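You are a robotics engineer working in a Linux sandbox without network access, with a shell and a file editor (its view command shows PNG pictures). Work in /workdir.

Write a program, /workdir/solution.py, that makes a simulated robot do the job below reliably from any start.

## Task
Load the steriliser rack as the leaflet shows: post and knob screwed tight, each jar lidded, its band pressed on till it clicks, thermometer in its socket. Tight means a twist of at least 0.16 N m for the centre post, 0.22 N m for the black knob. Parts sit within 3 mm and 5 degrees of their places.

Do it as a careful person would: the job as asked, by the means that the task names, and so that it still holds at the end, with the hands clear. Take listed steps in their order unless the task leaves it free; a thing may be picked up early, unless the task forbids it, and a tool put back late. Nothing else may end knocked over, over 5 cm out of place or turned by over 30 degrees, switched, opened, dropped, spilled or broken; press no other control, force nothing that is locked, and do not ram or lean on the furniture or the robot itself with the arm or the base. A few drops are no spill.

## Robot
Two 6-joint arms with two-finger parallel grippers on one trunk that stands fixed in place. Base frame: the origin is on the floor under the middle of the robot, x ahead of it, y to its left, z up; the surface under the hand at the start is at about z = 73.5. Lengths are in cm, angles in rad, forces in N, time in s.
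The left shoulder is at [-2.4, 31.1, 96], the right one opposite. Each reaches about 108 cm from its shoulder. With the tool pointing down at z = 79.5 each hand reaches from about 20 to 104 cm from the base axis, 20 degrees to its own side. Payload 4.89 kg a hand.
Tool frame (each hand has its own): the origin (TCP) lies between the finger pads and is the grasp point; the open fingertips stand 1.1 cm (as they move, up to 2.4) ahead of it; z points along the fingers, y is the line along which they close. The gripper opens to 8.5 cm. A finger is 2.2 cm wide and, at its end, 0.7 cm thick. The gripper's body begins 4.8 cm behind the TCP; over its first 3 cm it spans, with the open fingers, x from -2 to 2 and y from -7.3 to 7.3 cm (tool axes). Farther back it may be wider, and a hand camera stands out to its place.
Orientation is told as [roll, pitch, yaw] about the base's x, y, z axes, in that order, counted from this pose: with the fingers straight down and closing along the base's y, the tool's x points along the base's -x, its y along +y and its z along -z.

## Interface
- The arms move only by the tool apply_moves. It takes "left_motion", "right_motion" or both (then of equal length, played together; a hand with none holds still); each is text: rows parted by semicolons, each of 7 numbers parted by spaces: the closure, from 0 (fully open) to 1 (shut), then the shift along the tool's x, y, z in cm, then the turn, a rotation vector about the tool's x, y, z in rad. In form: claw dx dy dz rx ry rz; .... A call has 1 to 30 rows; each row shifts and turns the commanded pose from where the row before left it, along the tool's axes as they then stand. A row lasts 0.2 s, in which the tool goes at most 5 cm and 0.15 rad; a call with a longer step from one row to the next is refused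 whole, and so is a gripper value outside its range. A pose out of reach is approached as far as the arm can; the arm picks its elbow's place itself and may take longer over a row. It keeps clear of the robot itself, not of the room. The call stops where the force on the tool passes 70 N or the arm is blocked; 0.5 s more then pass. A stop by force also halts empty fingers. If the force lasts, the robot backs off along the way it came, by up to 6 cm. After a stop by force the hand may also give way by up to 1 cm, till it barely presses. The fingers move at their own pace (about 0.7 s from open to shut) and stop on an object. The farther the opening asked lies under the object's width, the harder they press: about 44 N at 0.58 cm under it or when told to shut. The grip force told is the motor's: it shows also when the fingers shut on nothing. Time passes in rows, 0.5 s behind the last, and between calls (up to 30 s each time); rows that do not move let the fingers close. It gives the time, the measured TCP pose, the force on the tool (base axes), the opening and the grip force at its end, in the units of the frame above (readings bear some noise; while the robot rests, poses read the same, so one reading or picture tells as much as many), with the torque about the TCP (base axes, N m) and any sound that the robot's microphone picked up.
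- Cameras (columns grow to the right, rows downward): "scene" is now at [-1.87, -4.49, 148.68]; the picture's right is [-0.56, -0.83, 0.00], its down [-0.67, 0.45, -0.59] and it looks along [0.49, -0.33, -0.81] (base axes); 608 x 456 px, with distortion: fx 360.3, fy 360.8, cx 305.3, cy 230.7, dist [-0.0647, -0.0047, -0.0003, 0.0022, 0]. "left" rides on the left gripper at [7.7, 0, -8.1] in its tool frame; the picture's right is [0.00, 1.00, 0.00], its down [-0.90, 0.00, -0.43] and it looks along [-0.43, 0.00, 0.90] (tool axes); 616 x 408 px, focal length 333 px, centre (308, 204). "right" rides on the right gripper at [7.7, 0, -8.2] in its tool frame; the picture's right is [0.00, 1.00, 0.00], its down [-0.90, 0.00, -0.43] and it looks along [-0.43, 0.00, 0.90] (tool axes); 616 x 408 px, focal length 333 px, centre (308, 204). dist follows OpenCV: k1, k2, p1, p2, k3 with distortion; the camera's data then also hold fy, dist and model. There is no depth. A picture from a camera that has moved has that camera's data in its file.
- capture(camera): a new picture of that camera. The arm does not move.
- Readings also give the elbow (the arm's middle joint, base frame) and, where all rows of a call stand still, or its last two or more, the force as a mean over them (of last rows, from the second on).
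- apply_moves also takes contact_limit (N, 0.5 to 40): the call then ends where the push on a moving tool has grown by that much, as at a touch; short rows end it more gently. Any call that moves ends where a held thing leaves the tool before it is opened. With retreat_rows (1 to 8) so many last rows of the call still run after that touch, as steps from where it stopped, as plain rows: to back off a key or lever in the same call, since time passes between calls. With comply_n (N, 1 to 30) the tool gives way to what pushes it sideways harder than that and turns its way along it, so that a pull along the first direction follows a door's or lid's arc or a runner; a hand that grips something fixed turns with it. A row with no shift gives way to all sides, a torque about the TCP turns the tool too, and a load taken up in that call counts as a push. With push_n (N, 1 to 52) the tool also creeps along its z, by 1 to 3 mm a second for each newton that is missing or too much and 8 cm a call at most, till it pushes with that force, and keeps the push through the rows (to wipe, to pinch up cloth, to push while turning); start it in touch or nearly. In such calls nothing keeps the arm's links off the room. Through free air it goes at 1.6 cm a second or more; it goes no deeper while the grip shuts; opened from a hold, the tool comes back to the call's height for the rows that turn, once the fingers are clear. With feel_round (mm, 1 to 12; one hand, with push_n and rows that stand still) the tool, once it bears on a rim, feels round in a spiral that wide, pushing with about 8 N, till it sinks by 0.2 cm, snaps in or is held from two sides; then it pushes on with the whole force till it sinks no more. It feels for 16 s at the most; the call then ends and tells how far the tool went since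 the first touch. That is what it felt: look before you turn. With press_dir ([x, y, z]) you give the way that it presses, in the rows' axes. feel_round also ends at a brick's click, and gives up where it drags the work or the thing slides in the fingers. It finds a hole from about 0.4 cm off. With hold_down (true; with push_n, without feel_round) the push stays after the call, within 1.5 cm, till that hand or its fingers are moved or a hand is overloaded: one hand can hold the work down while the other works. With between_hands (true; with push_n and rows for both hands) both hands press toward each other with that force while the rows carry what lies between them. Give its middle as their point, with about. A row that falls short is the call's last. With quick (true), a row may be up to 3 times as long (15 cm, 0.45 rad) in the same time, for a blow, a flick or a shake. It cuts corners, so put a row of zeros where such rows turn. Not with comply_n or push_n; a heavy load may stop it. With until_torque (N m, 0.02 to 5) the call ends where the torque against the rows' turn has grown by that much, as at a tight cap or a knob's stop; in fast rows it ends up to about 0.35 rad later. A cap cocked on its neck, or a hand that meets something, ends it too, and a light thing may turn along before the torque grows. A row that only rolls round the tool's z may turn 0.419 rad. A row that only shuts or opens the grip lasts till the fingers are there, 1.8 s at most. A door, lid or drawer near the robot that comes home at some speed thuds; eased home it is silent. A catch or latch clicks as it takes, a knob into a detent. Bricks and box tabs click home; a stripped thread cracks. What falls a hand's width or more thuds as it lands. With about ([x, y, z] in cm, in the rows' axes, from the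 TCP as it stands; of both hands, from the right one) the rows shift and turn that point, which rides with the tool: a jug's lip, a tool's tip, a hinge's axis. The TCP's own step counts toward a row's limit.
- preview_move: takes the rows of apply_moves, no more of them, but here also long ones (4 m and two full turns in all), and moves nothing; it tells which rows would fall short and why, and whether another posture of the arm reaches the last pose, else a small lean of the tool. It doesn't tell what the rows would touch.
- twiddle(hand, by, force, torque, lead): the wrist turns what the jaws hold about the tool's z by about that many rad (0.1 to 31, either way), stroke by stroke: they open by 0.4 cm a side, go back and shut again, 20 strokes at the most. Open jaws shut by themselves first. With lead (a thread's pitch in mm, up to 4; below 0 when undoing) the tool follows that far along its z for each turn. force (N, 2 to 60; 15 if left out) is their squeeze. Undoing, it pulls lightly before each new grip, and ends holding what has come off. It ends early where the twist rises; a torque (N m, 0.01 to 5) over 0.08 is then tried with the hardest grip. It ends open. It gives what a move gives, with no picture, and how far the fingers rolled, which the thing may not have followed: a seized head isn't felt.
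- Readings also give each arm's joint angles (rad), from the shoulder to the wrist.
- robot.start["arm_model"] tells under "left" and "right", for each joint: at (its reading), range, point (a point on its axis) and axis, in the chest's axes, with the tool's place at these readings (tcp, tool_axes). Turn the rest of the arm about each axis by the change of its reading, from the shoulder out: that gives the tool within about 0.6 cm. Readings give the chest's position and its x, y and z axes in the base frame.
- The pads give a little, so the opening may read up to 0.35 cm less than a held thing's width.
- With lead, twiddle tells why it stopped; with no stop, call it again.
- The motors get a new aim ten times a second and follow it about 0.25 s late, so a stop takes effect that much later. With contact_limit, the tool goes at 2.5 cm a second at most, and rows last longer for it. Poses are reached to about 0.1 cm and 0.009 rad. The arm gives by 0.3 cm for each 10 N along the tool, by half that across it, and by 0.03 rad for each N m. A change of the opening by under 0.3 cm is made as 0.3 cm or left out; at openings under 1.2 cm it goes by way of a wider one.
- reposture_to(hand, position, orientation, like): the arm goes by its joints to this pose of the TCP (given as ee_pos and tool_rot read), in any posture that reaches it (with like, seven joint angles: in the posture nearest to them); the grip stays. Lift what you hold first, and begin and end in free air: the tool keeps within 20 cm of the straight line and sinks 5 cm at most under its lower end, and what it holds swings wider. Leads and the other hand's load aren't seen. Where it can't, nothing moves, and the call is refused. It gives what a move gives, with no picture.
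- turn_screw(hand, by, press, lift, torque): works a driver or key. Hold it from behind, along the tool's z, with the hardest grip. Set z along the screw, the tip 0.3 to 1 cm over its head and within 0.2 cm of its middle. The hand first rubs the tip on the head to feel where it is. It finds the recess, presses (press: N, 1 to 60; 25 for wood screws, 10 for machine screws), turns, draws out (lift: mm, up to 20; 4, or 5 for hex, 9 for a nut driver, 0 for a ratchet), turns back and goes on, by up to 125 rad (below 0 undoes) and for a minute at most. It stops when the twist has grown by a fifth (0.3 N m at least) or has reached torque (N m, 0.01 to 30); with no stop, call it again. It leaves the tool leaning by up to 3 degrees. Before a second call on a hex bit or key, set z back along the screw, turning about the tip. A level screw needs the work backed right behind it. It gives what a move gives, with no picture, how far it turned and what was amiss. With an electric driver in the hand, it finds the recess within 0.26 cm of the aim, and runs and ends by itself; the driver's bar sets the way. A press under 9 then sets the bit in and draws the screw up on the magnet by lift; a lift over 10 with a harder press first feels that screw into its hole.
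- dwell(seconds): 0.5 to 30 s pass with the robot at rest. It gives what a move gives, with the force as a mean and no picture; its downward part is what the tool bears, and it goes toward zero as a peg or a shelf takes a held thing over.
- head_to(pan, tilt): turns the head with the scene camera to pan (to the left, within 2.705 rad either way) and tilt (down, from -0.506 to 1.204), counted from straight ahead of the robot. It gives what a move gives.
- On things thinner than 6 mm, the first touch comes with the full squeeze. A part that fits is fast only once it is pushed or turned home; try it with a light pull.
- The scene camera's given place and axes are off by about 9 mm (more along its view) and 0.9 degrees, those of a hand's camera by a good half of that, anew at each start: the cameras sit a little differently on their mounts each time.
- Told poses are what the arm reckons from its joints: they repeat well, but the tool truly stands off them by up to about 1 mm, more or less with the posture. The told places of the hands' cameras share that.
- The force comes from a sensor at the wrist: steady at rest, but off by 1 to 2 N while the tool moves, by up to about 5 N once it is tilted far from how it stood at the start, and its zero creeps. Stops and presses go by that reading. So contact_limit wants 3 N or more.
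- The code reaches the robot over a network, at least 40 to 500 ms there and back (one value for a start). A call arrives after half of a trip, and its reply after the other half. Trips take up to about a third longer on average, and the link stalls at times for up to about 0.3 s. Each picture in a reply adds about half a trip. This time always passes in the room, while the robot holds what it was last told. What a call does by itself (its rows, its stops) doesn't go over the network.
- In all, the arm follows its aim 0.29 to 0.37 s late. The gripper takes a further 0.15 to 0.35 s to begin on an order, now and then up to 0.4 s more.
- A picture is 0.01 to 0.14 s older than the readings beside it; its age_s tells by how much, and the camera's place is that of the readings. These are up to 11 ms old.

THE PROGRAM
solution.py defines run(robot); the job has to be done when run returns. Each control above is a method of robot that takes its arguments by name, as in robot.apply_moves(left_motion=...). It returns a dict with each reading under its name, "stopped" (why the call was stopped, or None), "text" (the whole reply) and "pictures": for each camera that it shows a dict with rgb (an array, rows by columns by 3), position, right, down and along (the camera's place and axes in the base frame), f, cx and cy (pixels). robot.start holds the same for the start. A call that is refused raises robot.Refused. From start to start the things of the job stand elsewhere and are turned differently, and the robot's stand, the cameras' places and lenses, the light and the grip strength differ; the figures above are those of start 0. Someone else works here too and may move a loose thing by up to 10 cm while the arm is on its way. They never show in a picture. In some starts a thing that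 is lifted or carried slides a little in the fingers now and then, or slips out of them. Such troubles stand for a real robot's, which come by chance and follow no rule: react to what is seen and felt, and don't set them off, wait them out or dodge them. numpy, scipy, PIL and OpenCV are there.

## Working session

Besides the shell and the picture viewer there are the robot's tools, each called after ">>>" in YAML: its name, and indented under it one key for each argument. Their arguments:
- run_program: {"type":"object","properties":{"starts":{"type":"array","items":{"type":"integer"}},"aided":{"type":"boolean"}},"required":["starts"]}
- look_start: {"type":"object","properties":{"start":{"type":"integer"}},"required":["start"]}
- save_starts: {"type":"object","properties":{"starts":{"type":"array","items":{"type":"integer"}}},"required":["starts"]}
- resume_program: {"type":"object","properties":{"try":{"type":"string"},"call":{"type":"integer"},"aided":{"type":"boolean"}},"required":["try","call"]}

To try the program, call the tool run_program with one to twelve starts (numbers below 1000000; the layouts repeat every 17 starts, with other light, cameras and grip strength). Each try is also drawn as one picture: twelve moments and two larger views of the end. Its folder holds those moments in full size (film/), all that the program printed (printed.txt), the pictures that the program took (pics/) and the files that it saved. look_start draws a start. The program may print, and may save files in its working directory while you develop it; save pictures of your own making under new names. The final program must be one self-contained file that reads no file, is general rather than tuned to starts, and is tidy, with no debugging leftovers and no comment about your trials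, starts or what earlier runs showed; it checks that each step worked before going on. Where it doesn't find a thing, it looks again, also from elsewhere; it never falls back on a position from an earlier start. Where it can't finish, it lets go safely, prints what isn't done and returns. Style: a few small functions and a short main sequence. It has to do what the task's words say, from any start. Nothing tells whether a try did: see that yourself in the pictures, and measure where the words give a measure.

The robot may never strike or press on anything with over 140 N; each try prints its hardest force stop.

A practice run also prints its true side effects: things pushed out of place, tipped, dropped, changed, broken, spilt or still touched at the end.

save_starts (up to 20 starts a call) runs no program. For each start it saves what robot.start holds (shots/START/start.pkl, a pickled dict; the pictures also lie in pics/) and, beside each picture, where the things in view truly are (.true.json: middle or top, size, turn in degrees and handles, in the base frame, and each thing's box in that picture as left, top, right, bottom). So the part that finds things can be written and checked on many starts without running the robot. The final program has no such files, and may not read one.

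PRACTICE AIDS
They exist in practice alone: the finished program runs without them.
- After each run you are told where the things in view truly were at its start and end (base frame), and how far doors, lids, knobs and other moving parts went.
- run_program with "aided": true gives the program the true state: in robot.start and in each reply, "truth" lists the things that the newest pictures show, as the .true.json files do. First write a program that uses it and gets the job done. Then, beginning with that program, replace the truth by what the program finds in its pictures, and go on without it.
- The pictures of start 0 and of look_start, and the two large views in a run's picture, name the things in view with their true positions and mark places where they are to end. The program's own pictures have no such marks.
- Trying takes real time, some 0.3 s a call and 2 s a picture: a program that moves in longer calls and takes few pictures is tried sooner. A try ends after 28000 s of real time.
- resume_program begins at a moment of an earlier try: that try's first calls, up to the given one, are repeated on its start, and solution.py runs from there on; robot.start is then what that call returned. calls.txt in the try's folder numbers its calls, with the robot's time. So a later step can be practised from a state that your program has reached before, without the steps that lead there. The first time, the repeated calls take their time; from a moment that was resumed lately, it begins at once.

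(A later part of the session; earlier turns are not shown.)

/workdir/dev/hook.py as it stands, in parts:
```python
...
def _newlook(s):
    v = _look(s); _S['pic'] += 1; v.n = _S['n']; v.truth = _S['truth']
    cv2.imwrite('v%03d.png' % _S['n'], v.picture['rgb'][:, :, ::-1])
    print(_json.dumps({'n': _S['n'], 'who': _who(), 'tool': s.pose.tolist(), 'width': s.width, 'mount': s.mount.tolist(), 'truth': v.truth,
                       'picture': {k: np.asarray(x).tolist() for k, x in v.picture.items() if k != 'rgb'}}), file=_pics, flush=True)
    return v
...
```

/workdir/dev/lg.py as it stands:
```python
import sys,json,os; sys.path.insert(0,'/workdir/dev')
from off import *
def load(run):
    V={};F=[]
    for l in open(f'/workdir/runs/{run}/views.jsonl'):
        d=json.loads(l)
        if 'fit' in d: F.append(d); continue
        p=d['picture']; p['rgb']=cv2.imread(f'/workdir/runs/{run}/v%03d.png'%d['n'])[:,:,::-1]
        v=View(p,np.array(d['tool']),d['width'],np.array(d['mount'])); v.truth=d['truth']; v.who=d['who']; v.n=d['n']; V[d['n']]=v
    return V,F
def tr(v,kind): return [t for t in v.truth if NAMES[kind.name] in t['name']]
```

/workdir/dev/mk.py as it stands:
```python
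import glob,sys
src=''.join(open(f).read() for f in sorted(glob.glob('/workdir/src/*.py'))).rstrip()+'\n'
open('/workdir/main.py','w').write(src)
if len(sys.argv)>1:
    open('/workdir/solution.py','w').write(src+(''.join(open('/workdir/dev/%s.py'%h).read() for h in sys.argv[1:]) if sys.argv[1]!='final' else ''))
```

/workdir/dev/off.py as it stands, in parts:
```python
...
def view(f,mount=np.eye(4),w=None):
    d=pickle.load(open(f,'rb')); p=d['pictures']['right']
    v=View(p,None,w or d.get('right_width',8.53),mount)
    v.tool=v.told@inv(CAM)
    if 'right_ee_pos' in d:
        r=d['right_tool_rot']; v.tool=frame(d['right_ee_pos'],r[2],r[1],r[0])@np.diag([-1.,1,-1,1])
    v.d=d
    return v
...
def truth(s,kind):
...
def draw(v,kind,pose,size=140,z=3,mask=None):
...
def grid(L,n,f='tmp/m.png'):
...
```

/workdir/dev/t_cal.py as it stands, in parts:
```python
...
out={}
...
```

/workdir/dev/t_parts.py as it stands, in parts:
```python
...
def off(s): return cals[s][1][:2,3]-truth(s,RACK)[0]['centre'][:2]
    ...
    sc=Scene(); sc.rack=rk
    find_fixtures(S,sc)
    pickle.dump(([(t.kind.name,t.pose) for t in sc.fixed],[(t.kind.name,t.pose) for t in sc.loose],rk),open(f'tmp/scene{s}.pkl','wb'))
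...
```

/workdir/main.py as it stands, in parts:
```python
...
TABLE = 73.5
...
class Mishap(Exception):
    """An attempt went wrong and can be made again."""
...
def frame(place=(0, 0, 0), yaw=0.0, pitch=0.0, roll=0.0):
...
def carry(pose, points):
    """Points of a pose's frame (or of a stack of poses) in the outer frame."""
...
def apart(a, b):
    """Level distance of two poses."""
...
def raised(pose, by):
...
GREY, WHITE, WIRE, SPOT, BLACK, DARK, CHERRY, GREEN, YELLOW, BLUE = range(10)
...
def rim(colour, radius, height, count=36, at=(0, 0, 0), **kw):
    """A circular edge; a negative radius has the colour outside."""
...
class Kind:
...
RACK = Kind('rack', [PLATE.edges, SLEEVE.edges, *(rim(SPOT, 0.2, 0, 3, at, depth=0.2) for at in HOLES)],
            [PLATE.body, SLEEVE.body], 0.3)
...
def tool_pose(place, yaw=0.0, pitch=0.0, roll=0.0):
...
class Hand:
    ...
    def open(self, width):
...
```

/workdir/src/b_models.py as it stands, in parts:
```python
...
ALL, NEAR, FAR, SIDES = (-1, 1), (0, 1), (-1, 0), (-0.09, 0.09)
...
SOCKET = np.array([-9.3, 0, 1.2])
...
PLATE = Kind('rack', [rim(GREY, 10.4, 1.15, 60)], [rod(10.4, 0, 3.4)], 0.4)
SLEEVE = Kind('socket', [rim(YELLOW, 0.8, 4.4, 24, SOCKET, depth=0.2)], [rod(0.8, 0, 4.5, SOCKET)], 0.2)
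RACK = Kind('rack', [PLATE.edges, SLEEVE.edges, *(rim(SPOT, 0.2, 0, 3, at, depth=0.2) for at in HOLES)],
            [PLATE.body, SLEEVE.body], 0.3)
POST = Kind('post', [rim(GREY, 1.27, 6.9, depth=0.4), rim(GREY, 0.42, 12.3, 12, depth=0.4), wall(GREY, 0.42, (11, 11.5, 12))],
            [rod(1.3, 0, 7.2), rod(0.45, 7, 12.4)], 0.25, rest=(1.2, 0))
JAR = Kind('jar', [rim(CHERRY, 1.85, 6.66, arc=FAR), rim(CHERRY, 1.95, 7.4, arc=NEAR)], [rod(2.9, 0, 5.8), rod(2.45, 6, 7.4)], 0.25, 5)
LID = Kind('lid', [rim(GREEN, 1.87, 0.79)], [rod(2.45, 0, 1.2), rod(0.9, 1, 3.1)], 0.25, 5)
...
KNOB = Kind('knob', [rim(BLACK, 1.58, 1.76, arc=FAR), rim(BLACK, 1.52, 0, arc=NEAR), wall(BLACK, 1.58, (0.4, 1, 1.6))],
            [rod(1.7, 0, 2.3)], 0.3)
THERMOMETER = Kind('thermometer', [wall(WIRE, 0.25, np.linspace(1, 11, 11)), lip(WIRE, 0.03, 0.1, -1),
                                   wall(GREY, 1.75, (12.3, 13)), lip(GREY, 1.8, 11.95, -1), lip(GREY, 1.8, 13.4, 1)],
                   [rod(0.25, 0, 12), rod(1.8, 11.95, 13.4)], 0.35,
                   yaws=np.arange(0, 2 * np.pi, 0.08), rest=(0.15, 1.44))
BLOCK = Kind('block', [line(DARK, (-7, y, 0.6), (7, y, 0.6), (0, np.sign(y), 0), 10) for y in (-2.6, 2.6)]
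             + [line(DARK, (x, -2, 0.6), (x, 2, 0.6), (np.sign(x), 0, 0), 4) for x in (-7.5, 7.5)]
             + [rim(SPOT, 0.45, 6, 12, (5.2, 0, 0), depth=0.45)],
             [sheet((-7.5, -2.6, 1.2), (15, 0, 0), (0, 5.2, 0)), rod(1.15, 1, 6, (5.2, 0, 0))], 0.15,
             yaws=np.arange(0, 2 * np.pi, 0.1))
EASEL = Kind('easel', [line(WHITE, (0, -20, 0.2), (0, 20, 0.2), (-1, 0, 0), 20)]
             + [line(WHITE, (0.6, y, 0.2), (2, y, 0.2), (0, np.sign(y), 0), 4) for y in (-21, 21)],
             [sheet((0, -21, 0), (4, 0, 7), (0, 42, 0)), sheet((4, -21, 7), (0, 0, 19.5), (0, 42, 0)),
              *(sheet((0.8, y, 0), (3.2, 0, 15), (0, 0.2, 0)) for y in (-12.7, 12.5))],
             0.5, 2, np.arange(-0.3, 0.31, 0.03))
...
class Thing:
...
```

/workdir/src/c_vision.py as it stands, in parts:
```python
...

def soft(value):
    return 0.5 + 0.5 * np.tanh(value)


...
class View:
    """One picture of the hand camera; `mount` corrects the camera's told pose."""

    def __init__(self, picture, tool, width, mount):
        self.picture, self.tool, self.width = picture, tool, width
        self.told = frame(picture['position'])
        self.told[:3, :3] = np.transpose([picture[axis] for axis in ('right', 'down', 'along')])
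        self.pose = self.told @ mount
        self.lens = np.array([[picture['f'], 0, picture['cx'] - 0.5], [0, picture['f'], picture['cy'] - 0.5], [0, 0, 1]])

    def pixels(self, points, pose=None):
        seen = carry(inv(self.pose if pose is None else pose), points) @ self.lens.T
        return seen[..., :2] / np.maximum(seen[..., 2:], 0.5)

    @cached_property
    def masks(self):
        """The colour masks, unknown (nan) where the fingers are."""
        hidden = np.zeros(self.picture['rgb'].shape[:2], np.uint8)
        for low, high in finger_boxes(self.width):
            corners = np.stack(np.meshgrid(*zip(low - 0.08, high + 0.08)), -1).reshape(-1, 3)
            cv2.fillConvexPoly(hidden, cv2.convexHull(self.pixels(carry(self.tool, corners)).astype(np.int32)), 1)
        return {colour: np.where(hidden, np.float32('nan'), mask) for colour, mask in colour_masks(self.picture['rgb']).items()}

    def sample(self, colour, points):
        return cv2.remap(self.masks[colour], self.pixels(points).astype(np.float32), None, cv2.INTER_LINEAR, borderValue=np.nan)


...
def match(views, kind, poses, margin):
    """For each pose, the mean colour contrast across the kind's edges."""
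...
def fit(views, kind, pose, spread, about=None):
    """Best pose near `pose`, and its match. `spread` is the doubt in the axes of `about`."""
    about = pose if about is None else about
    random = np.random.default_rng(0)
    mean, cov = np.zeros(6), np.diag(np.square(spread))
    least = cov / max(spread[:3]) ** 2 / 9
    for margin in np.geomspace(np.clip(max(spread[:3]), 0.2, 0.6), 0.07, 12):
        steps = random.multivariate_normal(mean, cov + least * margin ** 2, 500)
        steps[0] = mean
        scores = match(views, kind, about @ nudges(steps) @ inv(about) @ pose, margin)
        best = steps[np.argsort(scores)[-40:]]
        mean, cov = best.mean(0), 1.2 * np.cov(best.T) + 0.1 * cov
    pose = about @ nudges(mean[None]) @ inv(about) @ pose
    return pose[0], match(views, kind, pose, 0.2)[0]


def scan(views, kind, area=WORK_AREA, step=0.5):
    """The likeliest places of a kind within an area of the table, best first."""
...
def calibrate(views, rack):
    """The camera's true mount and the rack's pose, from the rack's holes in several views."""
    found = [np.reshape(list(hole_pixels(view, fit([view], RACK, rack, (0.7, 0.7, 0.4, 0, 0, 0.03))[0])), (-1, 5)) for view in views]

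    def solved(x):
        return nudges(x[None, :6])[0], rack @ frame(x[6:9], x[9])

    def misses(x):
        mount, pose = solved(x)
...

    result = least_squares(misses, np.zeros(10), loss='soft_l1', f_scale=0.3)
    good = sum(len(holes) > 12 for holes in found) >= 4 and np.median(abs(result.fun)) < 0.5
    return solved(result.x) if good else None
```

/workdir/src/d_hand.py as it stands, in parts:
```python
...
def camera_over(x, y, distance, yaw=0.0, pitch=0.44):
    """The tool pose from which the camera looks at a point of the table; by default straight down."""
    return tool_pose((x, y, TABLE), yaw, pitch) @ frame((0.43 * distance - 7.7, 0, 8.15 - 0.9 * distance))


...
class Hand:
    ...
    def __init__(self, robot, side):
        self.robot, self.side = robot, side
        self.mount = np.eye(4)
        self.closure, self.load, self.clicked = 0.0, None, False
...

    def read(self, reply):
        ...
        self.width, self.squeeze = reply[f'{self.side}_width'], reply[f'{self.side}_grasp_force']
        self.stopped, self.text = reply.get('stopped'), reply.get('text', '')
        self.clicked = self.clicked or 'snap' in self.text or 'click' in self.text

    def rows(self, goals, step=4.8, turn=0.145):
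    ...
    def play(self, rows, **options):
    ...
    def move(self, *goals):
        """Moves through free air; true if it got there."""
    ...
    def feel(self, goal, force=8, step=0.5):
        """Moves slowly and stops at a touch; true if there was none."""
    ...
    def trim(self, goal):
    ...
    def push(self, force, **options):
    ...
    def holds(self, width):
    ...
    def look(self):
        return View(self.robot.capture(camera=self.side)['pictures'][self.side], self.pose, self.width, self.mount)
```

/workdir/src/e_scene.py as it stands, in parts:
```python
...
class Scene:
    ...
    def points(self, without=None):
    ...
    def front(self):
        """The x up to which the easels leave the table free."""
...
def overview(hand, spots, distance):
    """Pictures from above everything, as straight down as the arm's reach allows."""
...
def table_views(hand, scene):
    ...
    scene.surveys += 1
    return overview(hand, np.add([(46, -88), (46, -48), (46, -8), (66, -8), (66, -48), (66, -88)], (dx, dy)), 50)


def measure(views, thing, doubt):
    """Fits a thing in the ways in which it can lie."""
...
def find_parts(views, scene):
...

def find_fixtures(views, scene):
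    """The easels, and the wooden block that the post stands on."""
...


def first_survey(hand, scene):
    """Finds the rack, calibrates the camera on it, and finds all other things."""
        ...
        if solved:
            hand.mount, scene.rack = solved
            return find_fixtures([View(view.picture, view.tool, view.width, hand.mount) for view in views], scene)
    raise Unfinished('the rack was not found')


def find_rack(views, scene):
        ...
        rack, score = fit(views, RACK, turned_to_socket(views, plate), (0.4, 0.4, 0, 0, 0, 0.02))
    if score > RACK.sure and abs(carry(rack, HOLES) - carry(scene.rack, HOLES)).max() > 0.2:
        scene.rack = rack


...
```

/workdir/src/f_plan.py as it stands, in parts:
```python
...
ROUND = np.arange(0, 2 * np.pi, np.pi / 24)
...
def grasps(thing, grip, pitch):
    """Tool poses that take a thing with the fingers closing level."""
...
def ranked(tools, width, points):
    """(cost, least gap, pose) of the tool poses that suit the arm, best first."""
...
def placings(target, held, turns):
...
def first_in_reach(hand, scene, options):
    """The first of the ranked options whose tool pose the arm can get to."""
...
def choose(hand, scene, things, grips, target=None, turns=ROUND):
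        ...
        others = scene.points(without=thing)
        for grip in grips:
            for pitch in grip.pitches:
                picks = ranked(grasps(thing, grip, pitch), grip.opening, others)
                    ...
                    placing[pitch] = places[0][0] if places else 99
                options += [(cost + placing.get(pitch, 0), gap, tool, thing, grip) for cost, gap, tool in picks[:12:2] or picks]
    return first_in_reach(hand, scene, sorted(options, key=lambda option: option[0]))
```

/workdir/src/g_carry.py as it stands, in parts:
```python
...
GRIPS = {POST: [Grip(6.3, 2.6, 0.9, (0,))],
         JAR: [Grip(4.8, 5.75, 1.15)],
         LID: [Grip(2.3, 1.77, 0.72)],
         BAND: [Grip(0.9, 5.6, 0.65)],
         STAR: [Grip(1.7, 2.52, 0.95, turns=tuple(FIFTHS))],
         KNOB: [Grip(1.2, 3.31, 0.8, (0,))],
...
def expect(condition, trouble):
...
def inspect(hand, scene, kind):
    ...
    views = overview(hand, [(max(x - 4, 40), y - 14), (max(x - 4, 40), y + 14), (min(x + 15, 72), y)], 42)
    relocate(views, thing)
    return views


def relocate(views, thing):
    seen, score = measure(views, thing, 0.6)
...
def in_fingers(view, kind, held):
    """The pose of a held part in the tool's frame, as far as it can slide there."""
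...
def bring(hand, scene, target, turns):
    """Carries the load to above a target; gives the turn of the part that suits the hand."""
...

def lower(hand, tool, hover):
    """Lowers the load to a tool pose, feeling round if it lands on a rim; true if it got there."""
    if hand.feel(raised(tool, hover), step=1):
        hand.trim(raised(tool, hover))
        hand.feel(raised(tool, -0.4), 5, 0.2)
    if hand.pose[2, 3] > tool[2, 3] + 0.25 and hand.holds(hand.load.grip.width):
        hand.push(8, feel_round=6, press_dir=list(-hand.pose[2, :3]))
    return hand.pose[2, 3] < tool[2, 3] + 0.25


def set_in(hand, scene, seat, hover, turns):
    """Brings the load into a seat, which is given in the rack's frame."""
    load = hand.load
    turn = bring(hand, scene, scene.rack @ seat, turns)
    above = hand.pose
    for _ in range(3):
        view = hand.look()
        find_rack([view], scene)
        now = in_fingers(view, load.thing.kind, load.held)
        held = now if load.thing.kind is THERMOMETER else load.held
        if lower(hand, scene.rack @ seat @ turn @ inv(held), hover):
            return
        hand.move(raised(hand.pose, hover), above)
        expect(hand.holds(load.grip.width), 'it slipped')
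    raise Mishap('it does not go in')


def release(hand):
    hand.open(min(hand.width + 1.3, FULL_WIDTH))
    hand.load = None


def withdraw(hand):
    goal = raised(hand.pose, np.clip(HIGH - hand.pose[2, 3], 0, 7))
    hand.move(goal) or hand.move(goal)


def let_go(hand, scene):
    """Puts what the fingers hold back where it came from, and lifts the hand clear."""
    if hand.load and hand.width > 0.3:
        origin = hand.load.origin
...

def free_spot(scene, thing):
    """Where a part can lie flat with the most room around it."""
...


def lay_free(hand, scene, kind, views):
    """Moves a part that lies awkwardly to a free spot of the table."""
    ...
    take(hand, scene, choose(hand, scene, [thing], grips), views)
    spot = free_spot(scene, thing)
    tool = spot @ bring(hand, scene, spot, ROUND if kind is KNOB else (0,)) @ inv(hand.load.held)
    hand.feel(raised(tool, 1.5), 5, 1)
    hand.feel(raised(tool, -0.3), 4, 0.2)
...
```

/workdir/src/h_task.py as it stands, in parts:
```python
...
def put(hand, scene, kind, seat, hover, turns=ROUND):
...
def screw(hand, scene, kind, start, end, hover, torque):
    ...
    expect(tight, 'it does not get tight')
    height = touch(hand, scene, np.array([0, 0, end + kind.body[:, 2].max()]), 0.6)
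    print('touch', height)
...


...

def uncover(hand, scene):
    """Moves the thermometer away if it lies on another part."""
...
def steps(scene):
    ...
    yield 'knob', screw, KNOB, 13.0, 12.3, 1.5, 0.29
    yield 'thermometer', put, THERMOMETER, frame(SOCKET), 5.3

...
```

```bash
cd /workdir && python - <<'EOF'
import sys,glob; sys.path.insert(0,'/workdir/dev')
from lg import *
for s in range(17):
    d=pickle.load(open(f'shots/{s}/start.pkl','rb')); p=d['pictures']['right']; r=d['right_tool_rot']
    t=tool_pose(d['right_ee_pos'],r[2],r[1],r[0]); c=carry(inv(t),np.array([p['position']]))[0]
    vs=[]
    for f in glob.glob(f'data/{s}/*.pkl'):
        v=view(f)
        if 'right_ee_pos' in v.d: vs.append(v)
    o=''
    if len(vs)>5:
        A=np.vstack([np.c_[v.tool[:3,:3],np.eye(3)] for v in vs]); b=np.concatenate([v.told[:3,3]-v.tool[:3,3] for v in vs])
        o=np.linalg.lstsq(A,b,rcond=None)[0].round(2)
    print(s,c.round(2),(t[:3,:3].T@p['along']).round(3),round(p['f']),p['rgb'].shape,o,(cals:=pickle.load(open('tmp/cals.pkl','rb')))[s][1][:3,3].round(2)-[*truth(s,RACK)[0]['centre'][:2],73.5])
EOF
```

```text
0 [ 7.82  0.1  -8.24] [-0.429 -0.     0.903] 333 (408, 616, 3)  [-0.17  0.16  0.06]
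1 [ 7.55  0.05 -8.21] [-0.429  0.     0.903] 333 (408, 616, 3)  [0.17 0.02 0.08]
2 [ 7.59 -0.09 -8.21] [-0.431  0.001  0.903] 333 (408, 616, 3)  [0.2  0.02 0.11]
3 [ 7.8  -0.03 -8.19] [-0.431  0.001  0.902] 333 (408, 616, 3)  [-0.13  0.01  0.13]
4 [ 7.58  0.08 -8.22] [-0.431 -0.     0.902] 333 (408, 616, 3)  [0.15 0.1  0.04]
5 [ 7.51  0.04 -8.21] [-0.431 -0.     0.902] 333 (408, 616, 3)  [ 0.19 -0.08  0.16]
6 [ 7.54  0.06 -8.22] [-0.43  -0.001  0.903] 333 (408, 616, 3)  [0.2  0.12 0.07]
7 [ 7.79 -0.08 -8.18] [-0.431 -0.001  0.902] 333 (408, 616, 3)  [-0.1  -0.15  0.07]
8 [ 7.82 -0.07 -8.21] [-0.43   0.001  0.903] 333 (408, 616, 3)  [-0.13 -0.03  0.06]
9 [ 7.79 -0.02 -8.21] [-0.431 -0.002  0.902] 333 (408, 616, 3)  [-0.05  0.    0.06]
10 [ 7.81  0.06 -8.21] [-0.429 -0.     0.903] 333 (408, 616, 3)  [-0.19  0.04  0.09]
11 [ 7.8   0.11 -8.2 ] [-0.433 -0.     0.902] 333 (408, 616, 3)  [-0.05  0.1   0.12]
12 [ 7.56  0.03 -8.2 ] [-0.431  0.     0.902] 333 (408, 616, 3)  [0.11 0.1  0.05]
13 [ 7.6  -0.02 -8.17] [-0.431  0.001  0.902] 333 (408, 616, 3)  [0.07 0.16 0.05]
14 [ 7.69 -0.17 -8.2 ] [-0.431 -0.001  0.902] 333 (408, 616, 3)  [ 0.05 -0.15  0.11]
15 [ 7.8   0.15 -8.23] [-0.432 -0.     0.902] 333 (408, 616, 3)  [-0.02  0.14  0.13]
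16 [ 7.62  0.1  -8.21] [-0.43  -0.001  0.903] 333 (408, 616, 3)  [0.1  0.12 0.08]
```

```bash
cd /workdir && cat > dev/ed.py <<'EOF'
def sub(p,a,b):
    p='/workdir/'+(p if '/' in p else 'src/'+p); s=open(p).read(); assert s.count(a)>=1,(p,a); open(p,'w').write(s.replace(a,b))
def cut(p,start,end,new):
    p='/workdir/'+(p if '/' in p else 'src/'+p); s=open(p).read(); i=s.index(start); j=s.index(end,i+1) if end else len(s); open(p,'w').write(s[:i]+new+s[j:])
EOF
python - <<'EOF'
import sys; sys.path.insert(0,'/workdir/dev')
from ed import *
sub('c_vision.py','''def soft(value):''','''CAMERA = np.array([7.68, 0, -8.15])


def soft(value):''')
sub('c_vision.py','''    """One picture of the hand camera; `mount` corrects the camera's told pose."""

    def __init__(self, picture, tool, width, mount):''','''    """One picture of the hand camera; `offset` and `mount` correct the camera's told pose."""

    def __init__(self, picture, tool, width, offset, mount):''')
sub('c_vision.py','self.pose = self.told @ mount','self.pose = offset @ self.told @ mount')
sub('c_vision.py','''"""The camera's true mount and the rack's pose, from the rack's holes in several views."""''','''"""The camera's corrections and the rack's pose, from the rack's holes in several views."""''')
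sub('c_vision.py','''    good = sum(len(holes) > 12 for holes in found) >= 4 and np.median(abs(result.fun)) < 0.5
    return solved(result.x) if good else None
''','''    if sum(len(holes) > 12 for holes in found) < 4 or np.median(abs(result.fun)) > 0.5:
        return None
    offset = frame(np.mean([(view.tool @ frame(CAMERA) - view.told)[:3, 3] for view in views], axis=0))
    mount, pose = solved(result.x)
    return (offset, mount), offset @ pose
''')
sub('d_hand.py','self.mount = np.eye(4)','self.corrections = np.eye(4), np.eye(4)')
sub('d_hand.py','self.width, self.mount)','self.width, *self.corrections)')
sub('d_hand.py','frame((0.43 * distance - 7.7, 0, 8.15 - 0.9 * distance))','frame(distance * np.array([0.43, 0, -0.9]) - CAMERA)')
sub('d_hand.py','''        self.stopped, self.text =''','''        self.torque = np.array(reply[f'{self.side}_torque'])
        self.stopped, self.text =''')
sub('e_scene.py','hand.mount, scene.rack = solved','hand.corrections, scene.rack = solved')
sub('e_scene.py','view.width, hand.mount)','view.width, *hand.corrections)')
cut('e_scene.py','def find_fixtures','def first_survey','''def find_easels(views, scene):
    for pose, score in scan(views, EASEL):
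        if score > EASEL.sure and all(apart(pose, other.pose) > 40 for other in scene.fixed):
            scene.fixed.append(Thing(EASEL, pose))


def find_block(views, scene, post):
    """The wooden block that the post stands on."""
    turns = np.array([post.pose @ frame(yaw=yaw) @ frame((5.2, 0, -1.2)) for yaw in BLOCK.yaws])
    scene.fixed = [thing for thing in scene.fixed if thing.kind is not BLOCK]
    scene.fixed.append(Thing(BLOCK, turns[match(views, BLOCK, turns, 0.25).argmax()]))


''')
sub('e_scene.py','''            return find_fixtures([View(view.picture, view.tool, view.width, *hand.corrections) for view in views], scene)
''','''            views = [View(view.picture, view.tool, view.width, *hand.corrections) for view in views]
            find_easels(views, scene)
            return find_parts(views, scene)
''')
sub('e_scene.py','''.max() > 0.2:
        scene.rack = rack
''','''.max() > 0.1:
        scene.rack = rack
    return score > RACK.sure
''')
sub('b_models.py','[PLATE.body, SLEEVE.body], 0.3)','[PLATE.body, SLEEVE.body], 0.18)')
sub('g_carry.py','''    relocate(views, thing)
    return views
''','''    relocate(views, thing)
    if kind is POST:
        find_block(views, scene, thing)
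    return views
''')
cut('g_carry.py','def lower(','def release(','''def lower(hand, tool, hover):
    """Lowers the load to a tool pose, feeling round if it lands on a rim; true if it got there."""
    thin = hand.load.thing.kind is THERMOMETER
    if hand.feel(raised(tool, hover), step=1):
        hand.trim(raised(tool, hover))
        hand.feel(raised(tool, -0.4), 3.5 if thin else 5, 0.2)
    if hand.pose[2, 3] > tool[2, 3] + 0.25 and hand.holds(hand.load.grip.width):
        hand.push(4 if thin else 8, feel_round=3 if thin else 6, press_dir=list(-hand.pose[2, :3]))
    return hand.pose[2, 3] < tool[2, 3] + 0.25 and (not thin or is_enclosed(hand))


def is_enclosed(hand):
    """Whether the stem in the fingers is held from both sides."""
    start, middle = hand.pose, raised(hand.pose, 0.5)
    torques = []
    for side in (0, -0.4, 0.4):
        hand.play(hand.rows([middle @ frame((0, side, 0))], 0.2))
        torques.append(hand.torque @ np.cross(middle[:3, 1], [0, 0, 1]))
    print('wiggle', np.round(torques, 2))
    hand.play(hand.rows([middle], 0.2))
    hand.feel(start, 3.5, 0.2)
    return True


def set_in(hand, scene, seat, hover, turns):
    """Brings the load into a seat, which is given in the rack's frame."""
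    load = hand.load
    turn = bring(hand, scene, scene.rack @ seat, turns)
    above = hand.pose
    for _ in range(3):
        view = hand.look()
        expect(load.thing.kind is THERMOMETER or find_rack([view], scene), 'the rack is not to be seen')
        in_fingers(view, load.thing.kind, load.held)
        if lower(hand, scene.rack @ seat @ turn @ inv(load.held), hover):
            return
        hand.move(raised(hand.pose, hover), above)
        expect(hand.holds(load.grip.width), 'it slipped')
    raise Mishap('it does not go in')


''')
cut('g_carry.py','def free_spot(','def lay_free(','''def free_spot(hand, scene, turns):
    """A pose on the table, with room around it, where the load can be laid flat and taken again."""
    load, kind = hand.load, hand.load.thing.kind
    others, grip = scene.points(without=load.thing), GRIPS[kind][0]
    flat = [frame((0, 0, TABLE + kind.rest[0]), yaw, kind.rest[1]) for yaw in (0, 0.8, -0.8, 1.6, -1.6)]
    middles = [(scene.front() - dx, scene.rack[1, 3] + dy) for dx in (27, 33) for dy in range(-45, 46, 5)]
    for middle in sorted(middles, key=lambda xy: -min(norm(others[:, :2] - xy, axis=1).min(), 18) + 0.03 * norm(xy - hand.pose[:2, 3])):
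        for pose in flat:
            spot = frame((*middle - carry(pose, kind.body).mean(0)[:2], 0)) @ pose
            ways = [ranked(tools, grip.opening, others)[:1] for tools in (placings(spot, load.held, turns), grasps(Thing(kind, spot), grip, grip.pitches[0]))]
            if all(way and way[0][1] > 1.5 and first_in_reach(hand, scene, way) for way in ways):
                return spot
    raise Mishap('there is no room to lay it down')


''')
sub('g_carry.py','''    spot = free_spot(scene, thing)
    tool = spot @ bring(hand, scene, spot, ROUND if kind is KNOB else (0,)) @ inv(hand.load.held)
''','''    turns = ROUND if kind is KNOB else (0,)
    spot = free_spot(hand, scene, turns)
    tool = spot @ bring(hand, scene, spot, turns) @ inv(hand.load.held)
''')
sub('f_plan.py','''        for grip in grips:
''','''        for rank, grip in enumerate(grips):
''')
sub('f_plan.py','(cost + placing.get(pitch, 0), gap','(cost + placing.get(pitch, 0) + 0.3 * rank, gap')
sub('h_task.py','kind.body[:, 2].max()]), 0.6)','kind.body[:, 2].max()]), 0)')
sub('h_task.py','''def uncover(''','''def insert_thermometer(hand, scene):
    x, y, _ = carry(scene.rack, SOCKET[None])[0]
    expect(find_rack(overview(hand, [(x - 3, y - 6), (x - 3, y + 6)], 42), scene), 'the rack is not to be seen')
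    put(hand, scene, THERMOMETER, frame(SOCKET), 5.3)
    overview(hand, [(x, y)], 42)


def uncover(''')
sub('h_task.py',"yield 'thermometer', put, THERMOMETER, frame(SOCKET), 5.3","yield 'thermometer', insert_thermometer")
sub('dev/hook.py',"'mount': s.mount.tolist()","'mount': s.corrections[1].tolist(), 'offset': s.corrections[0].tolist()")
sub('dev/lg.py',"np.array(d['mount']))","np.array(d.get('offset',np.eye(4))),np.array(d['mount']))")
sub('dev/off.py',"8.53),mount)","8.53),np.eye(4),mount)")
sub('dev/t_parts.py',"find_fixtures(S,sc)","find_easels(S,sc); find_parts(S,sc)")
EOF
python dev/mk.py hook
python - <<'EOF'
import sys; sys.path.insert(0,'/workdir/dev')
from lg import *
for run in ('016_start1','016_start4'):
    V,F=load(run)
    m=[v for v in V.values() if 'inspect' in v.who][0]; mount=inv(m.told)@m.pose
    S=[View(v.picture,v.tool,v.width,np.eye(4),mount) for v in list(V.values())[:6]]
    print(run,[(p[:2,3].round(1),round(float(s),2),round(measure(S,Thing(POST,p),.6)[1],2)) for p,s in scan(S,POST)])
    if run.endswith('1'): grid([v.picture['rgb'][:,:,::-1] for v in S[2:]],2)
    for f in F:
        if f['fit']=='jar' and 'relocate' in f['who'] and f['score']>.2:
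            v=V[f['views'][-1]]; p=np.array(f['from']); a,sa=fit([v],JAR,p,(.6,.6,0,0,0,0)); b,sb=fit([v],JAR,a,(.2,.2,0,0,0,0))
            t=min(tr(v,JAR),key=lambda t:norm(a[:2,3]-t['centre'][:2])); print((a[:2,3]-t['centre'][:2]).round(2),(b[:2,3]-t['centre'][:2]).round(2),round(sa,2),round(sb,2))
EOF
```

```text
016_start1 [(array([ 69. , -93.5]), 0.44, np.float64(0.15)), (array([56.5,  5.5]), 0.41, np.float64(0.07)), (array([ 71.5, -12.5]), 0.4, np.float64(0.11)), (array([ 26.5, -32.5]), 0.39, np.float64(0.15))]
[0.21 0.02] [0.21 0.02] 0.63 0.63
[0.16 0.07] [0.16 0.07] 0.62 0.62
[0.24 0.05] [0.24 0.04] 0.7 0.7
[0.26 0.06] [0.26 0.06] 0.71 0.71
[0.2  0.01] [0.2  0.01] 0.83 0.83
016_start4 [(array([ 62.5, -68. ]), 0.71, np.float64(0.63)), (array([ 87., -77.]), 0.51, np.float64(0.23)), (array([ 56.5, -99.5]), 0.51, np.float64(0.19)), (array([ 42., -89.]), 0.49, np.float64(0.16))]
[0.15 0.11] [0.15 0.11] 0.6 0.6
[0.19 0.05] [0.19 0.05] 0.52 0.52
[0.07 0.1 ] [0.07 0.1 ] 0.61 0.61
[0.21 0.08] [0.21 0.08] 0.64 0.64
[0.48 0.05] [0.48 0.05] 0.47 0.47
```

View /workdir/tmp/m.png

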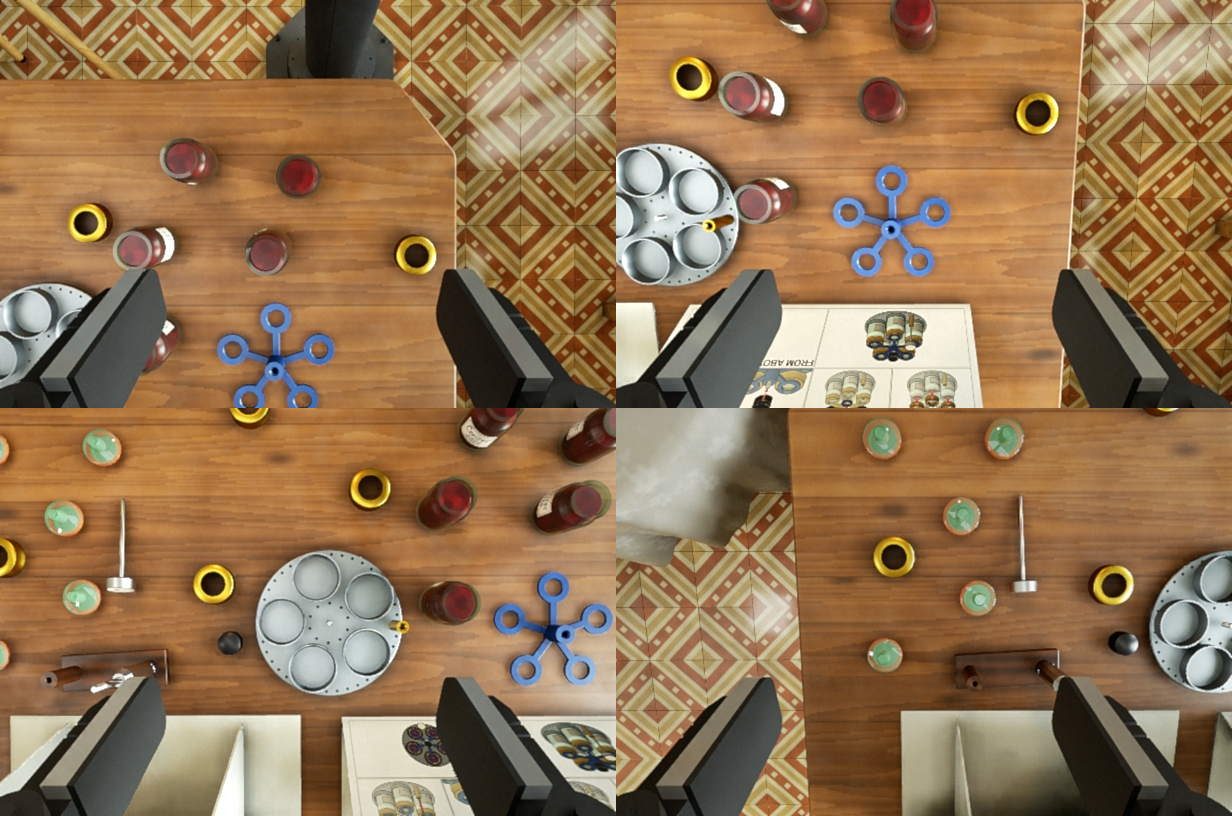

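```bash
cd /workdir && python - <<'EOF'
import sys; sys.path.insert(0,'/workdir/dev')
from ed import *
sub('e_scene.py','(66, -8), (66, -48), (66, -88)','(72, -8), (72, -48), (72, -88)')
sub('c_vision.py','np.clip(max(spread[:3]), 0.2, 0.6), 0.07, 12','np.clip(max(spread[:3]), 0.2, 0.4), 0.07, 12')
sub('c_vision.py','least = cov / max(spread[:3]) ** 2 / 9','least = cov / max(spread[:3]) ** 2 / 4')
EOF
python dev/mk.py hook; export OMP_NUM_THREADS=1 OPENBLAS_NUM_THREADS=1; python dev/t_replay.py 016_start1 016_start4 | sed -n '/^new/,$p'; cat dev/t_cal.py | head -30
```

```text
new run offsets [[0.16, -0.01], [0.14, 0.06]]
   band/pick 8 tool bias [0.01 0.  ] res sd [0.04 0.03] min score 0.88
   band/seat 4 tool bias [-0.01  0.02] res sd [0.03 0.03] min score 0.81
   jar/pick 10 tool bias [-0.07  0.02] res sd [0.1  0.04] min score 0.47
   jar/seat 10 tool bias [0.02 0.02] res sd [0.02 0.03] min score 0.48
   lid/pick 10 tool bias [-0.   -0.01] res sd [0.03 0.03] min score 0.81
   lid/seat 10 tool bias [0.02 0.01] res sd [0.04 0.02] min score 0.88
   post/pick 2 tool bias [0.01 0.04] res sd [0.01 0.  ] min score 0.47
   rack/seat 36 tool bias [-0.    0.01] res sd [0.03 0.03] min score 0.25
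import sys,os; sys.path.insert(0,'dev')
from off import *
out={}
for s in range(17):
    t0=time.time()
    S=[view(f'data/{s}/survey{i}.pkl') for i in range(6) if os.path.exists(f'data/{s}/survey{i}.pkl')]
    r=scan(S,PLATE)[0]; 
    V=[view(f'data/{s}/rack{i}.pkl') for i in range(5)]
    r0=turned_to_socket(V,r[0]); res=calibrate(V,r0); t=truth(s,RACK)[0]
    if res is None: print(s,'FAIL'); continue
    m,rk=res; out[s]=res
    print(s,'%.2f'%r[1],(rk[:3,3]-[*t['centre'][:2],73.5]).round(2),'dyaw %.1f'%((np.degrees(heading(rk))-t['yaw']-90+180)%360-180),m[:3,3].round(2),Rotation.from_matrix(m[:3,:3]).as_rotvec().round(3),'%.1fs'%(time.time()-t0),end=' ')
    V=[view(f'data/{s}/rack{i}.pkl',m) for i in range(5)]; F=[fit([v],RACK,rk@frame((.2,-.2,0),.02),(.3,.3,0,0,0,.02)) for v in V]; print('err %.3f %.4f sc %.2f'%(max(apart(p,rk) for p,_ in F),max(abs(heading(inv(rk)@p)) for p,_ in F),min(c for _,c in F)),[len(list(hole_pixels(v,rk))) for v in V])
pickle.dump(out,open('tmp/cals.pkl','wb'))
```

```bash
cd /workdir && python - <<'EOF'
import sys; sys.path.insert(0,'/workdir/dev')
from lg import *
L=[]
V,F=load('016_start4')
for f in F:
    if f['fit']=='jar' and f['views'][-1] in (195,215):
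        v=V[f['views'][-1]]; p,s=fit([v],JAR,np.array(f['from']),(.6,.6,0,0,0,0)); t=min(tr(v,JAR),key=lambda t:norm(p[:2,3]-t['centre'][:2]))
        q=frame((t['centre'][0]+.14,t['centre'][1]+.06,p[2,3]+.06*(f['views'][-1]==195)))
        L+=[draw(v,JAR,p,160,2),draw(v,JAR,q,160,2),draw(v,JAR,q,160,2,CHERRY)]
grid(L,3)
EOF
```

```text
(no output)
```

View /workdir/tmp/m.png

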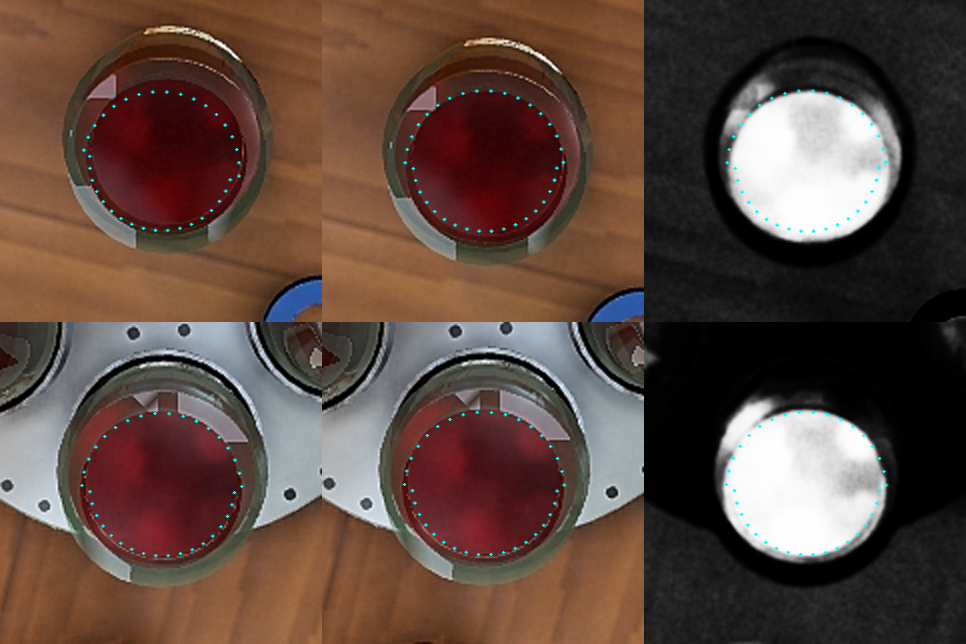

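```bash
cd /workdir && python - <<'EOF'
import sys,glob; sys.path.insert(0,'/workdir/dev')
from lg import *
D=[]
for run,o in (('016_start1',(.16,-.01,.07)),('016_start4',(.14,.06,.05))):
    V,F=load(run)
    for f in F:
        if f['fit']=='jar' and f['score']>.2 and 'in_fingers' not in f['who']:
            v=V[f['views'][-1]]; p=np.array(f['pose']); t=min(tr(v,JAR),key=lambda t:norm(p[:2,3]-t['centre'][:2]))
            D.append((v,frame(np.add([*t['centre'][:2],t['foot_top_z'][0]],o))))
n0=len(D)
cals=pickle.load(open('tmp/cals.pkl','rb'))
for s in range(0,17,2):
    m,rk=cals[s]; o=rk[:3,3]-[*truth(s,RACK)[0]['centre'][:2],73.5]
    for f in sorted(glob.glob(f'data/{s}/cherries?.pkl')):
        v=view(f,m); t=min(truth(s,JAR),key=lambda t:norm(v.pixels(np.array([t['centre']]))[0]-[308,204])); D.append((v,frame(np.add([*t['centre'][:2],73.5],o))))
def ev(edges):
    k=Kind('jar',edges,[JAR.body],.25); E=[]
    for v,p in D:
        q,sc=fit([v],k,frame((.3,-.2,0))@p,(.6,.6,0,0,0,0)); E.append([*(q-p)[:3,3]@v.tool[:3,:2],sc])
    E=np.array(E); return 'mean %s sd %s max %.2f minsc %.2f'%(E.mean(0).round(2),E.std(0).round(3),abs(E[:,:2]).max(),E[:,2].min())
print('old',ev([JAR.edges]))
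for r,h,a,b in [(2.3,5.8,-.6,-.1),(2.15,6.1,-.6,-.1),(2.0,6.4,-.5,0),(2.15,6.1,-.8,-.2),(2.15,6.1,-1.1,-.2),(2.15,6.1,-1.1,0)]:
    for rn in (1.95,2.0):
        print(r,h,a,b,rn,ev([rim(CHERRY,r,h,arc=(-1,a)),rim(CHERRY,rn,7.4,arc=(b,1))]),flush=True)
EOF
```

```text
old mean [-0.02 -0.    0.63] sd [0.063 0.049 0.098] max 0.30 minsc 0.44
2.3 5.8 -0.6 -0.1 1.95 mean [-0.01  0.01  0.68] sd [0.043 0.046 0.079] max 0.10 minsc 0.51
2.3 5.8 -0.6 -0.1 2.0 mean [-0.06  0.01  0.68] sd [0.042 0.044 0.08 ] max 0.14 minsc 0.51
2.15 6.1 -0.6 -0.1 1.95 mean [-0.01  0.01  0.68] sd [0.042 0.047 0.079] max 0.11 minsc 0.51
2.15 6.1 -0.6 -0.1 2.0 mean [-0.05  0.01  0.69] sd [0.042 0.044 0.077] max 0.13 minsc 0.51
2.0 6.4 -0.5 0 1.95 mean [-0.01  0.01  0.68] sd [0.041 0.048 0.097] max 0.11 minsc 0.45
2.0 6.4 -0.5 0 2.0 mean [-0.04  0.01  0.68] sd [0.041 0.047 0.085] max 0.11 minsc 0.51
2.15 6.1 -0.8 -0.2 1.95 mean [-0.    0.01  0.67] sd [0.041 0.048 0.079] max 0.11 minsc 0.50
2.15 6.1 -0.8 -0.2 2.0 mean [-0.05  0.01  0.67] sd [0.041 0.046 0.073] max 0.13 minsc 0.50
2.15 6.1 -1.1 -0.2 1.95 mean [0.   0.01 0.65] sd [0.043 0.049 0.071] max 0.10 minsc 0.46
2.15 6.1 -1.1 -0.2 2.0 mean [-0.06  0.01  0.64] sd [0.043 0.046 0.067] max 0.15 minsc 0.46
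2.15 6.1 -1.1 0 1.95 mean [0.   0.01 0.64] sd [0.043 0.049 0.082] max 0.10 minsc 0.45
2.15 6.1 -1.1 0 2.0 mean [-0.06  0.01  0.64] sd [0.044 0.046 0.076] max 0.15 minsc 0.45
```

```bash
cd /workdir && python - <<'EOF'
import sys; sys.path.insert(0,'/workdir/dev')
from ed import *
sub('b_models.py',"rim(CHERRY, 1.85, 6.66, arc=FAR), rim(CHERRY, 1.95, 7.4, arc=NEAR)","rim(CHERRY, 2.15, 6.1, arc=(-1, -0.6)), rim(CHERRY, 1.95, 7.4, arc=(-0.1, 1))")
sub('dev/t_cal.py',"m,rk=res; out[s]=res","(o,m),rk=res; rk=inv(o)@rk; out[s]=m,rk")
EOF
python dev/mk.py hook; export OMP_NUM_THREADS=1 OPENBLAS_NUM_THREADS=1; (python dev/t_scan.py JAR > tmp/p1.txt & python dev/t_cal.py > tmp/p2.txt; wait); cat tmp/p1.txt; cut -c1-150 tmp/p2.txt
```

```text
== jar
0 5 0.67*0.4 0.65*0.4 0.60*0.2 0.55*0.1 0.45*0.3 0.13(51,-101) 0.13(47,-100) 0.11(49,-112) 0.2s
1 5 0.68*0.3 0.62*0.3 0.60*0.4 0.57*0.4 0.51*0.4 0.10(77,-106) 0.09(62,-105) 0.09(74,-106) 0.2s
2 5 0.69*0.3 0.65*0.4 0.63*0.0 0.62*0.0 0.54*0.1 0.12(23,2) 0.11(23,16) 0.11(23,-60) 0.2s
3 5 0.67*0.0 0.65*0.2 0.62*0.4 0.61*0.0 0.60*0.1 0.26(90,-76) 0.14(37,-41) 0.12(59,-112) 0.2s
4 5 0.68*0.1 0.65*0.2 0.61*0.2 0.61*0.4 0.54*0.2 0.28(90,-76) 0.13(88,-25) 0.10(59,-113) 0.2s
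5 5 0.66*0.2 0.65*0.2 0.63*0.4 0.56*0.2 0.53*0.3 0.14(60,-105) 0.12(60,-109) 0.11(76,-107) 0.2s
6 5 0.61*0.5 0.60*0.3 0.58*0.1 0.55*0.2 0.53*0.2 0.12(73,19) 0.12(65,16) 0.11(48,29) 0.2s
7 5 0.74*0.1 0.59*0.5 0.59*0.5 0.52*0.1 0.45*0.1 0.28(90,-76) 0.13(88,-25) 0.11(60,-105) 0.2s
8 5 0.80*0.1 0.74*0.2 0.61*0.1 0.61*0.2 0.60*0.2 0.27(90,-76) 0.24(90,-82) 0.11(68,-102) 0.2s
9 5 0.63*0.2 0.62*0.2 0.61*0.5 0.57*0.2 0.57*0.2 0.13(62,-108) 0.10(75,19) 0.10(25,3) 0.2s
10 5 0.64*0.2 0.63*0.1 0.60*0.3 0.59*0.2 0.44*0.3 0.12(27,4) 0.10(54,-116) 0.10(27,-13) 0.1s
11 5 0.68*0.3 0.65*0.1 0.61*0.1 0.56*0.3 0.52*0.2 0.26(90,-76) 0.21(90,-82) 0.11(58,-113) 0.2s
12 5 0.74*0.1 0.66*0.3 0.65*0.3 0.63*0.6 0.60*0.4 0.25(89,-77) 0.11(59,-108) 0.11(59,-113) 0.2s
13 5 0.69*0.2 0.66*0.1 0.61*0.4 0.57*0.1 0.56*0.2 0.11(62,-108) 0.11(22,-24) 0.10(65,20) 0.2s
14 5 0.76*0.1 0.65*0.4 0.64*0.3 0.62*0.4 0.62*0.2 0.26(90,-81) 0.22(90,-86) 0.12(89,-33) 0.2s
15 5 0.69*0.1 0.62*0.1 0.54*0.2 0.52*0.1 0.49*0.3 0.26(90,-76) 0.21(91,-83) 0.10(56,-106) 0.2s
16 5 0.72*0.6 0.64*0.4 0.62*0.4 0.61*0.1 0.52*0.4 0.24(89,-86) 0.11(89,-38) 0.10(40,10) 0.2s
0 0.59 [-0.17  0.16  0.04] dyaw -0.6 [-0.24 -0.01  0.41] [-0.001 -0.001  0.004] 1.1s err 0.041 0.0031 sc 0.56 [32, 32, 30, 34, 30]
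1 0.40 [0.17 0.02 0.08] dyaw 0.1 [0.21 0.25 1.46] [-0.002 -0.001 -0.003] 1.0s err 0.024 0.0009 sc 0.57 [32, 32, 31, 33, 29]
2 0.64 [0.2  0.02 0.1 ] dyaw -0.8 [0.52 0.26 0.24] [-0.003  0.     0.019] 1.1s err 0.027 0.0003 sc 0.57 [33, 32, 30, 34, 31]
3 0.54 [-0.14  0.01  0.12] dyaw -0.2 [-0.25  0.27  0.59] [0.005 0.006 0.004] 1.0s err 0.023 0.0015 sc 0.57 [33, 32, 30, 34, 30]
4 0.50 [0.15 0.1  0.03] dyaw 0.8 [ 0.14  0.56 -0.52] [ 0.001  0.005 -0.007] 1.0s err 0.037 0.0018 sc 0.54 [29, 31, 30, 33, 31]
5 0.68 [ 0.19 -0.08  0.15] dyaw -1.2 [0.16 0.1  0.33] [ 0.002 -0.     0.019] 1.0s err 0.029 0.0012 sc 0.56 [30, 33, 31, 35, 30]
6 0.64 [0.19 0.12 0.03] dyaw 0.0 [ 0.08 -0.56  0.09] [0.002 0.004 0.006] 1.1s err 0.033 0.0014 sc 0.57 [34, 31, 30, 34, 30]
7 0.59 [-0.1  -0.15  0.08] dyaw -0.4 [0.06 0.44 0.28] [-0.003  0.01  -0.003] 1.1s err 0.023 0.0015 sc 0.53 [31, 31, 29, 34, 29]
8 0.48 [-0.13 -0.04  0.06] dyaw 0.5 [-0.18  0.23 -1.11] [ 0.005 -0.013 -0.013] 1.1s err 0.021 0.0004 sc 0.58 [34, 31, 30, 34, 29]
9 0.44 [-0.06 -0.    0.07] dyaw -0.3 [0.28 0.06 1.19] [-0.002 -0.009  0.003] 1.1s err 0.025 0.0013 sc 0.55 [33, 32, 30, 34, 30]
10 0.72 [-0.19  0.04  0.11] dyaw 0.4 [ 0.12 -0.19  0.05] [-0.006  0.015 -0.019] 1.0s err 0.035 0.0017 sc 0.54 [33, 31, 30, 34, 30]
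11 0.65 [-0.05  0.1   0.12] dyaw 0.7 [-0.45 -0.16  0.13] [ 0.007 -0.    -0.01 ] 1.1s err 0.024 0.0010 sc 0.58 [33, 30, 30, 34, 31]
12 0.59 [0.11 0.1  0.04] dyaw -0.0 [-0.1  -0.07 -0.55] [ 0.004 -0.003  0.012] 1.1s err 0.026 0.0009 sc 0.56 [31, 32, 30, 34, 31]
13 0.62 [0.07 0.16 0.02] dyaw -0.2 [-0.12 -0.49 -0.82] [-0.005  0.005  0.002] 1.1s err 0.025 0.0012 sc 0.54 [34, 32, 30, 34, 30]
14 0.66 [ 0.04 -0.15  0.1 ] dyaw -0.4 [-0.88  0.5  -0.14] [ 0.003 -0.003  0.014] 1.1s err 0.022 0.0008 sc 0.56 [30, 31, 30, 35, 29]
15 0.61 [-0.02  0.13  0.13] dyaw -0.1 [ 0.15 -0.08 -0.44] [ 0.004 -0.005 -0.003] 1.1s err 0.030 0.0005 sc 0.53 [34, 32, 30, 33, 31]
16 0.62 [0.1  0.11 0.07] dyaw -0.2 [ 0.18 -0.37  0.31] [ 0.001 -0.008 -0.   ] 1.1s err 0.026 0.0007 sc 0.55 [33, 31, 30, 34, 30]
```

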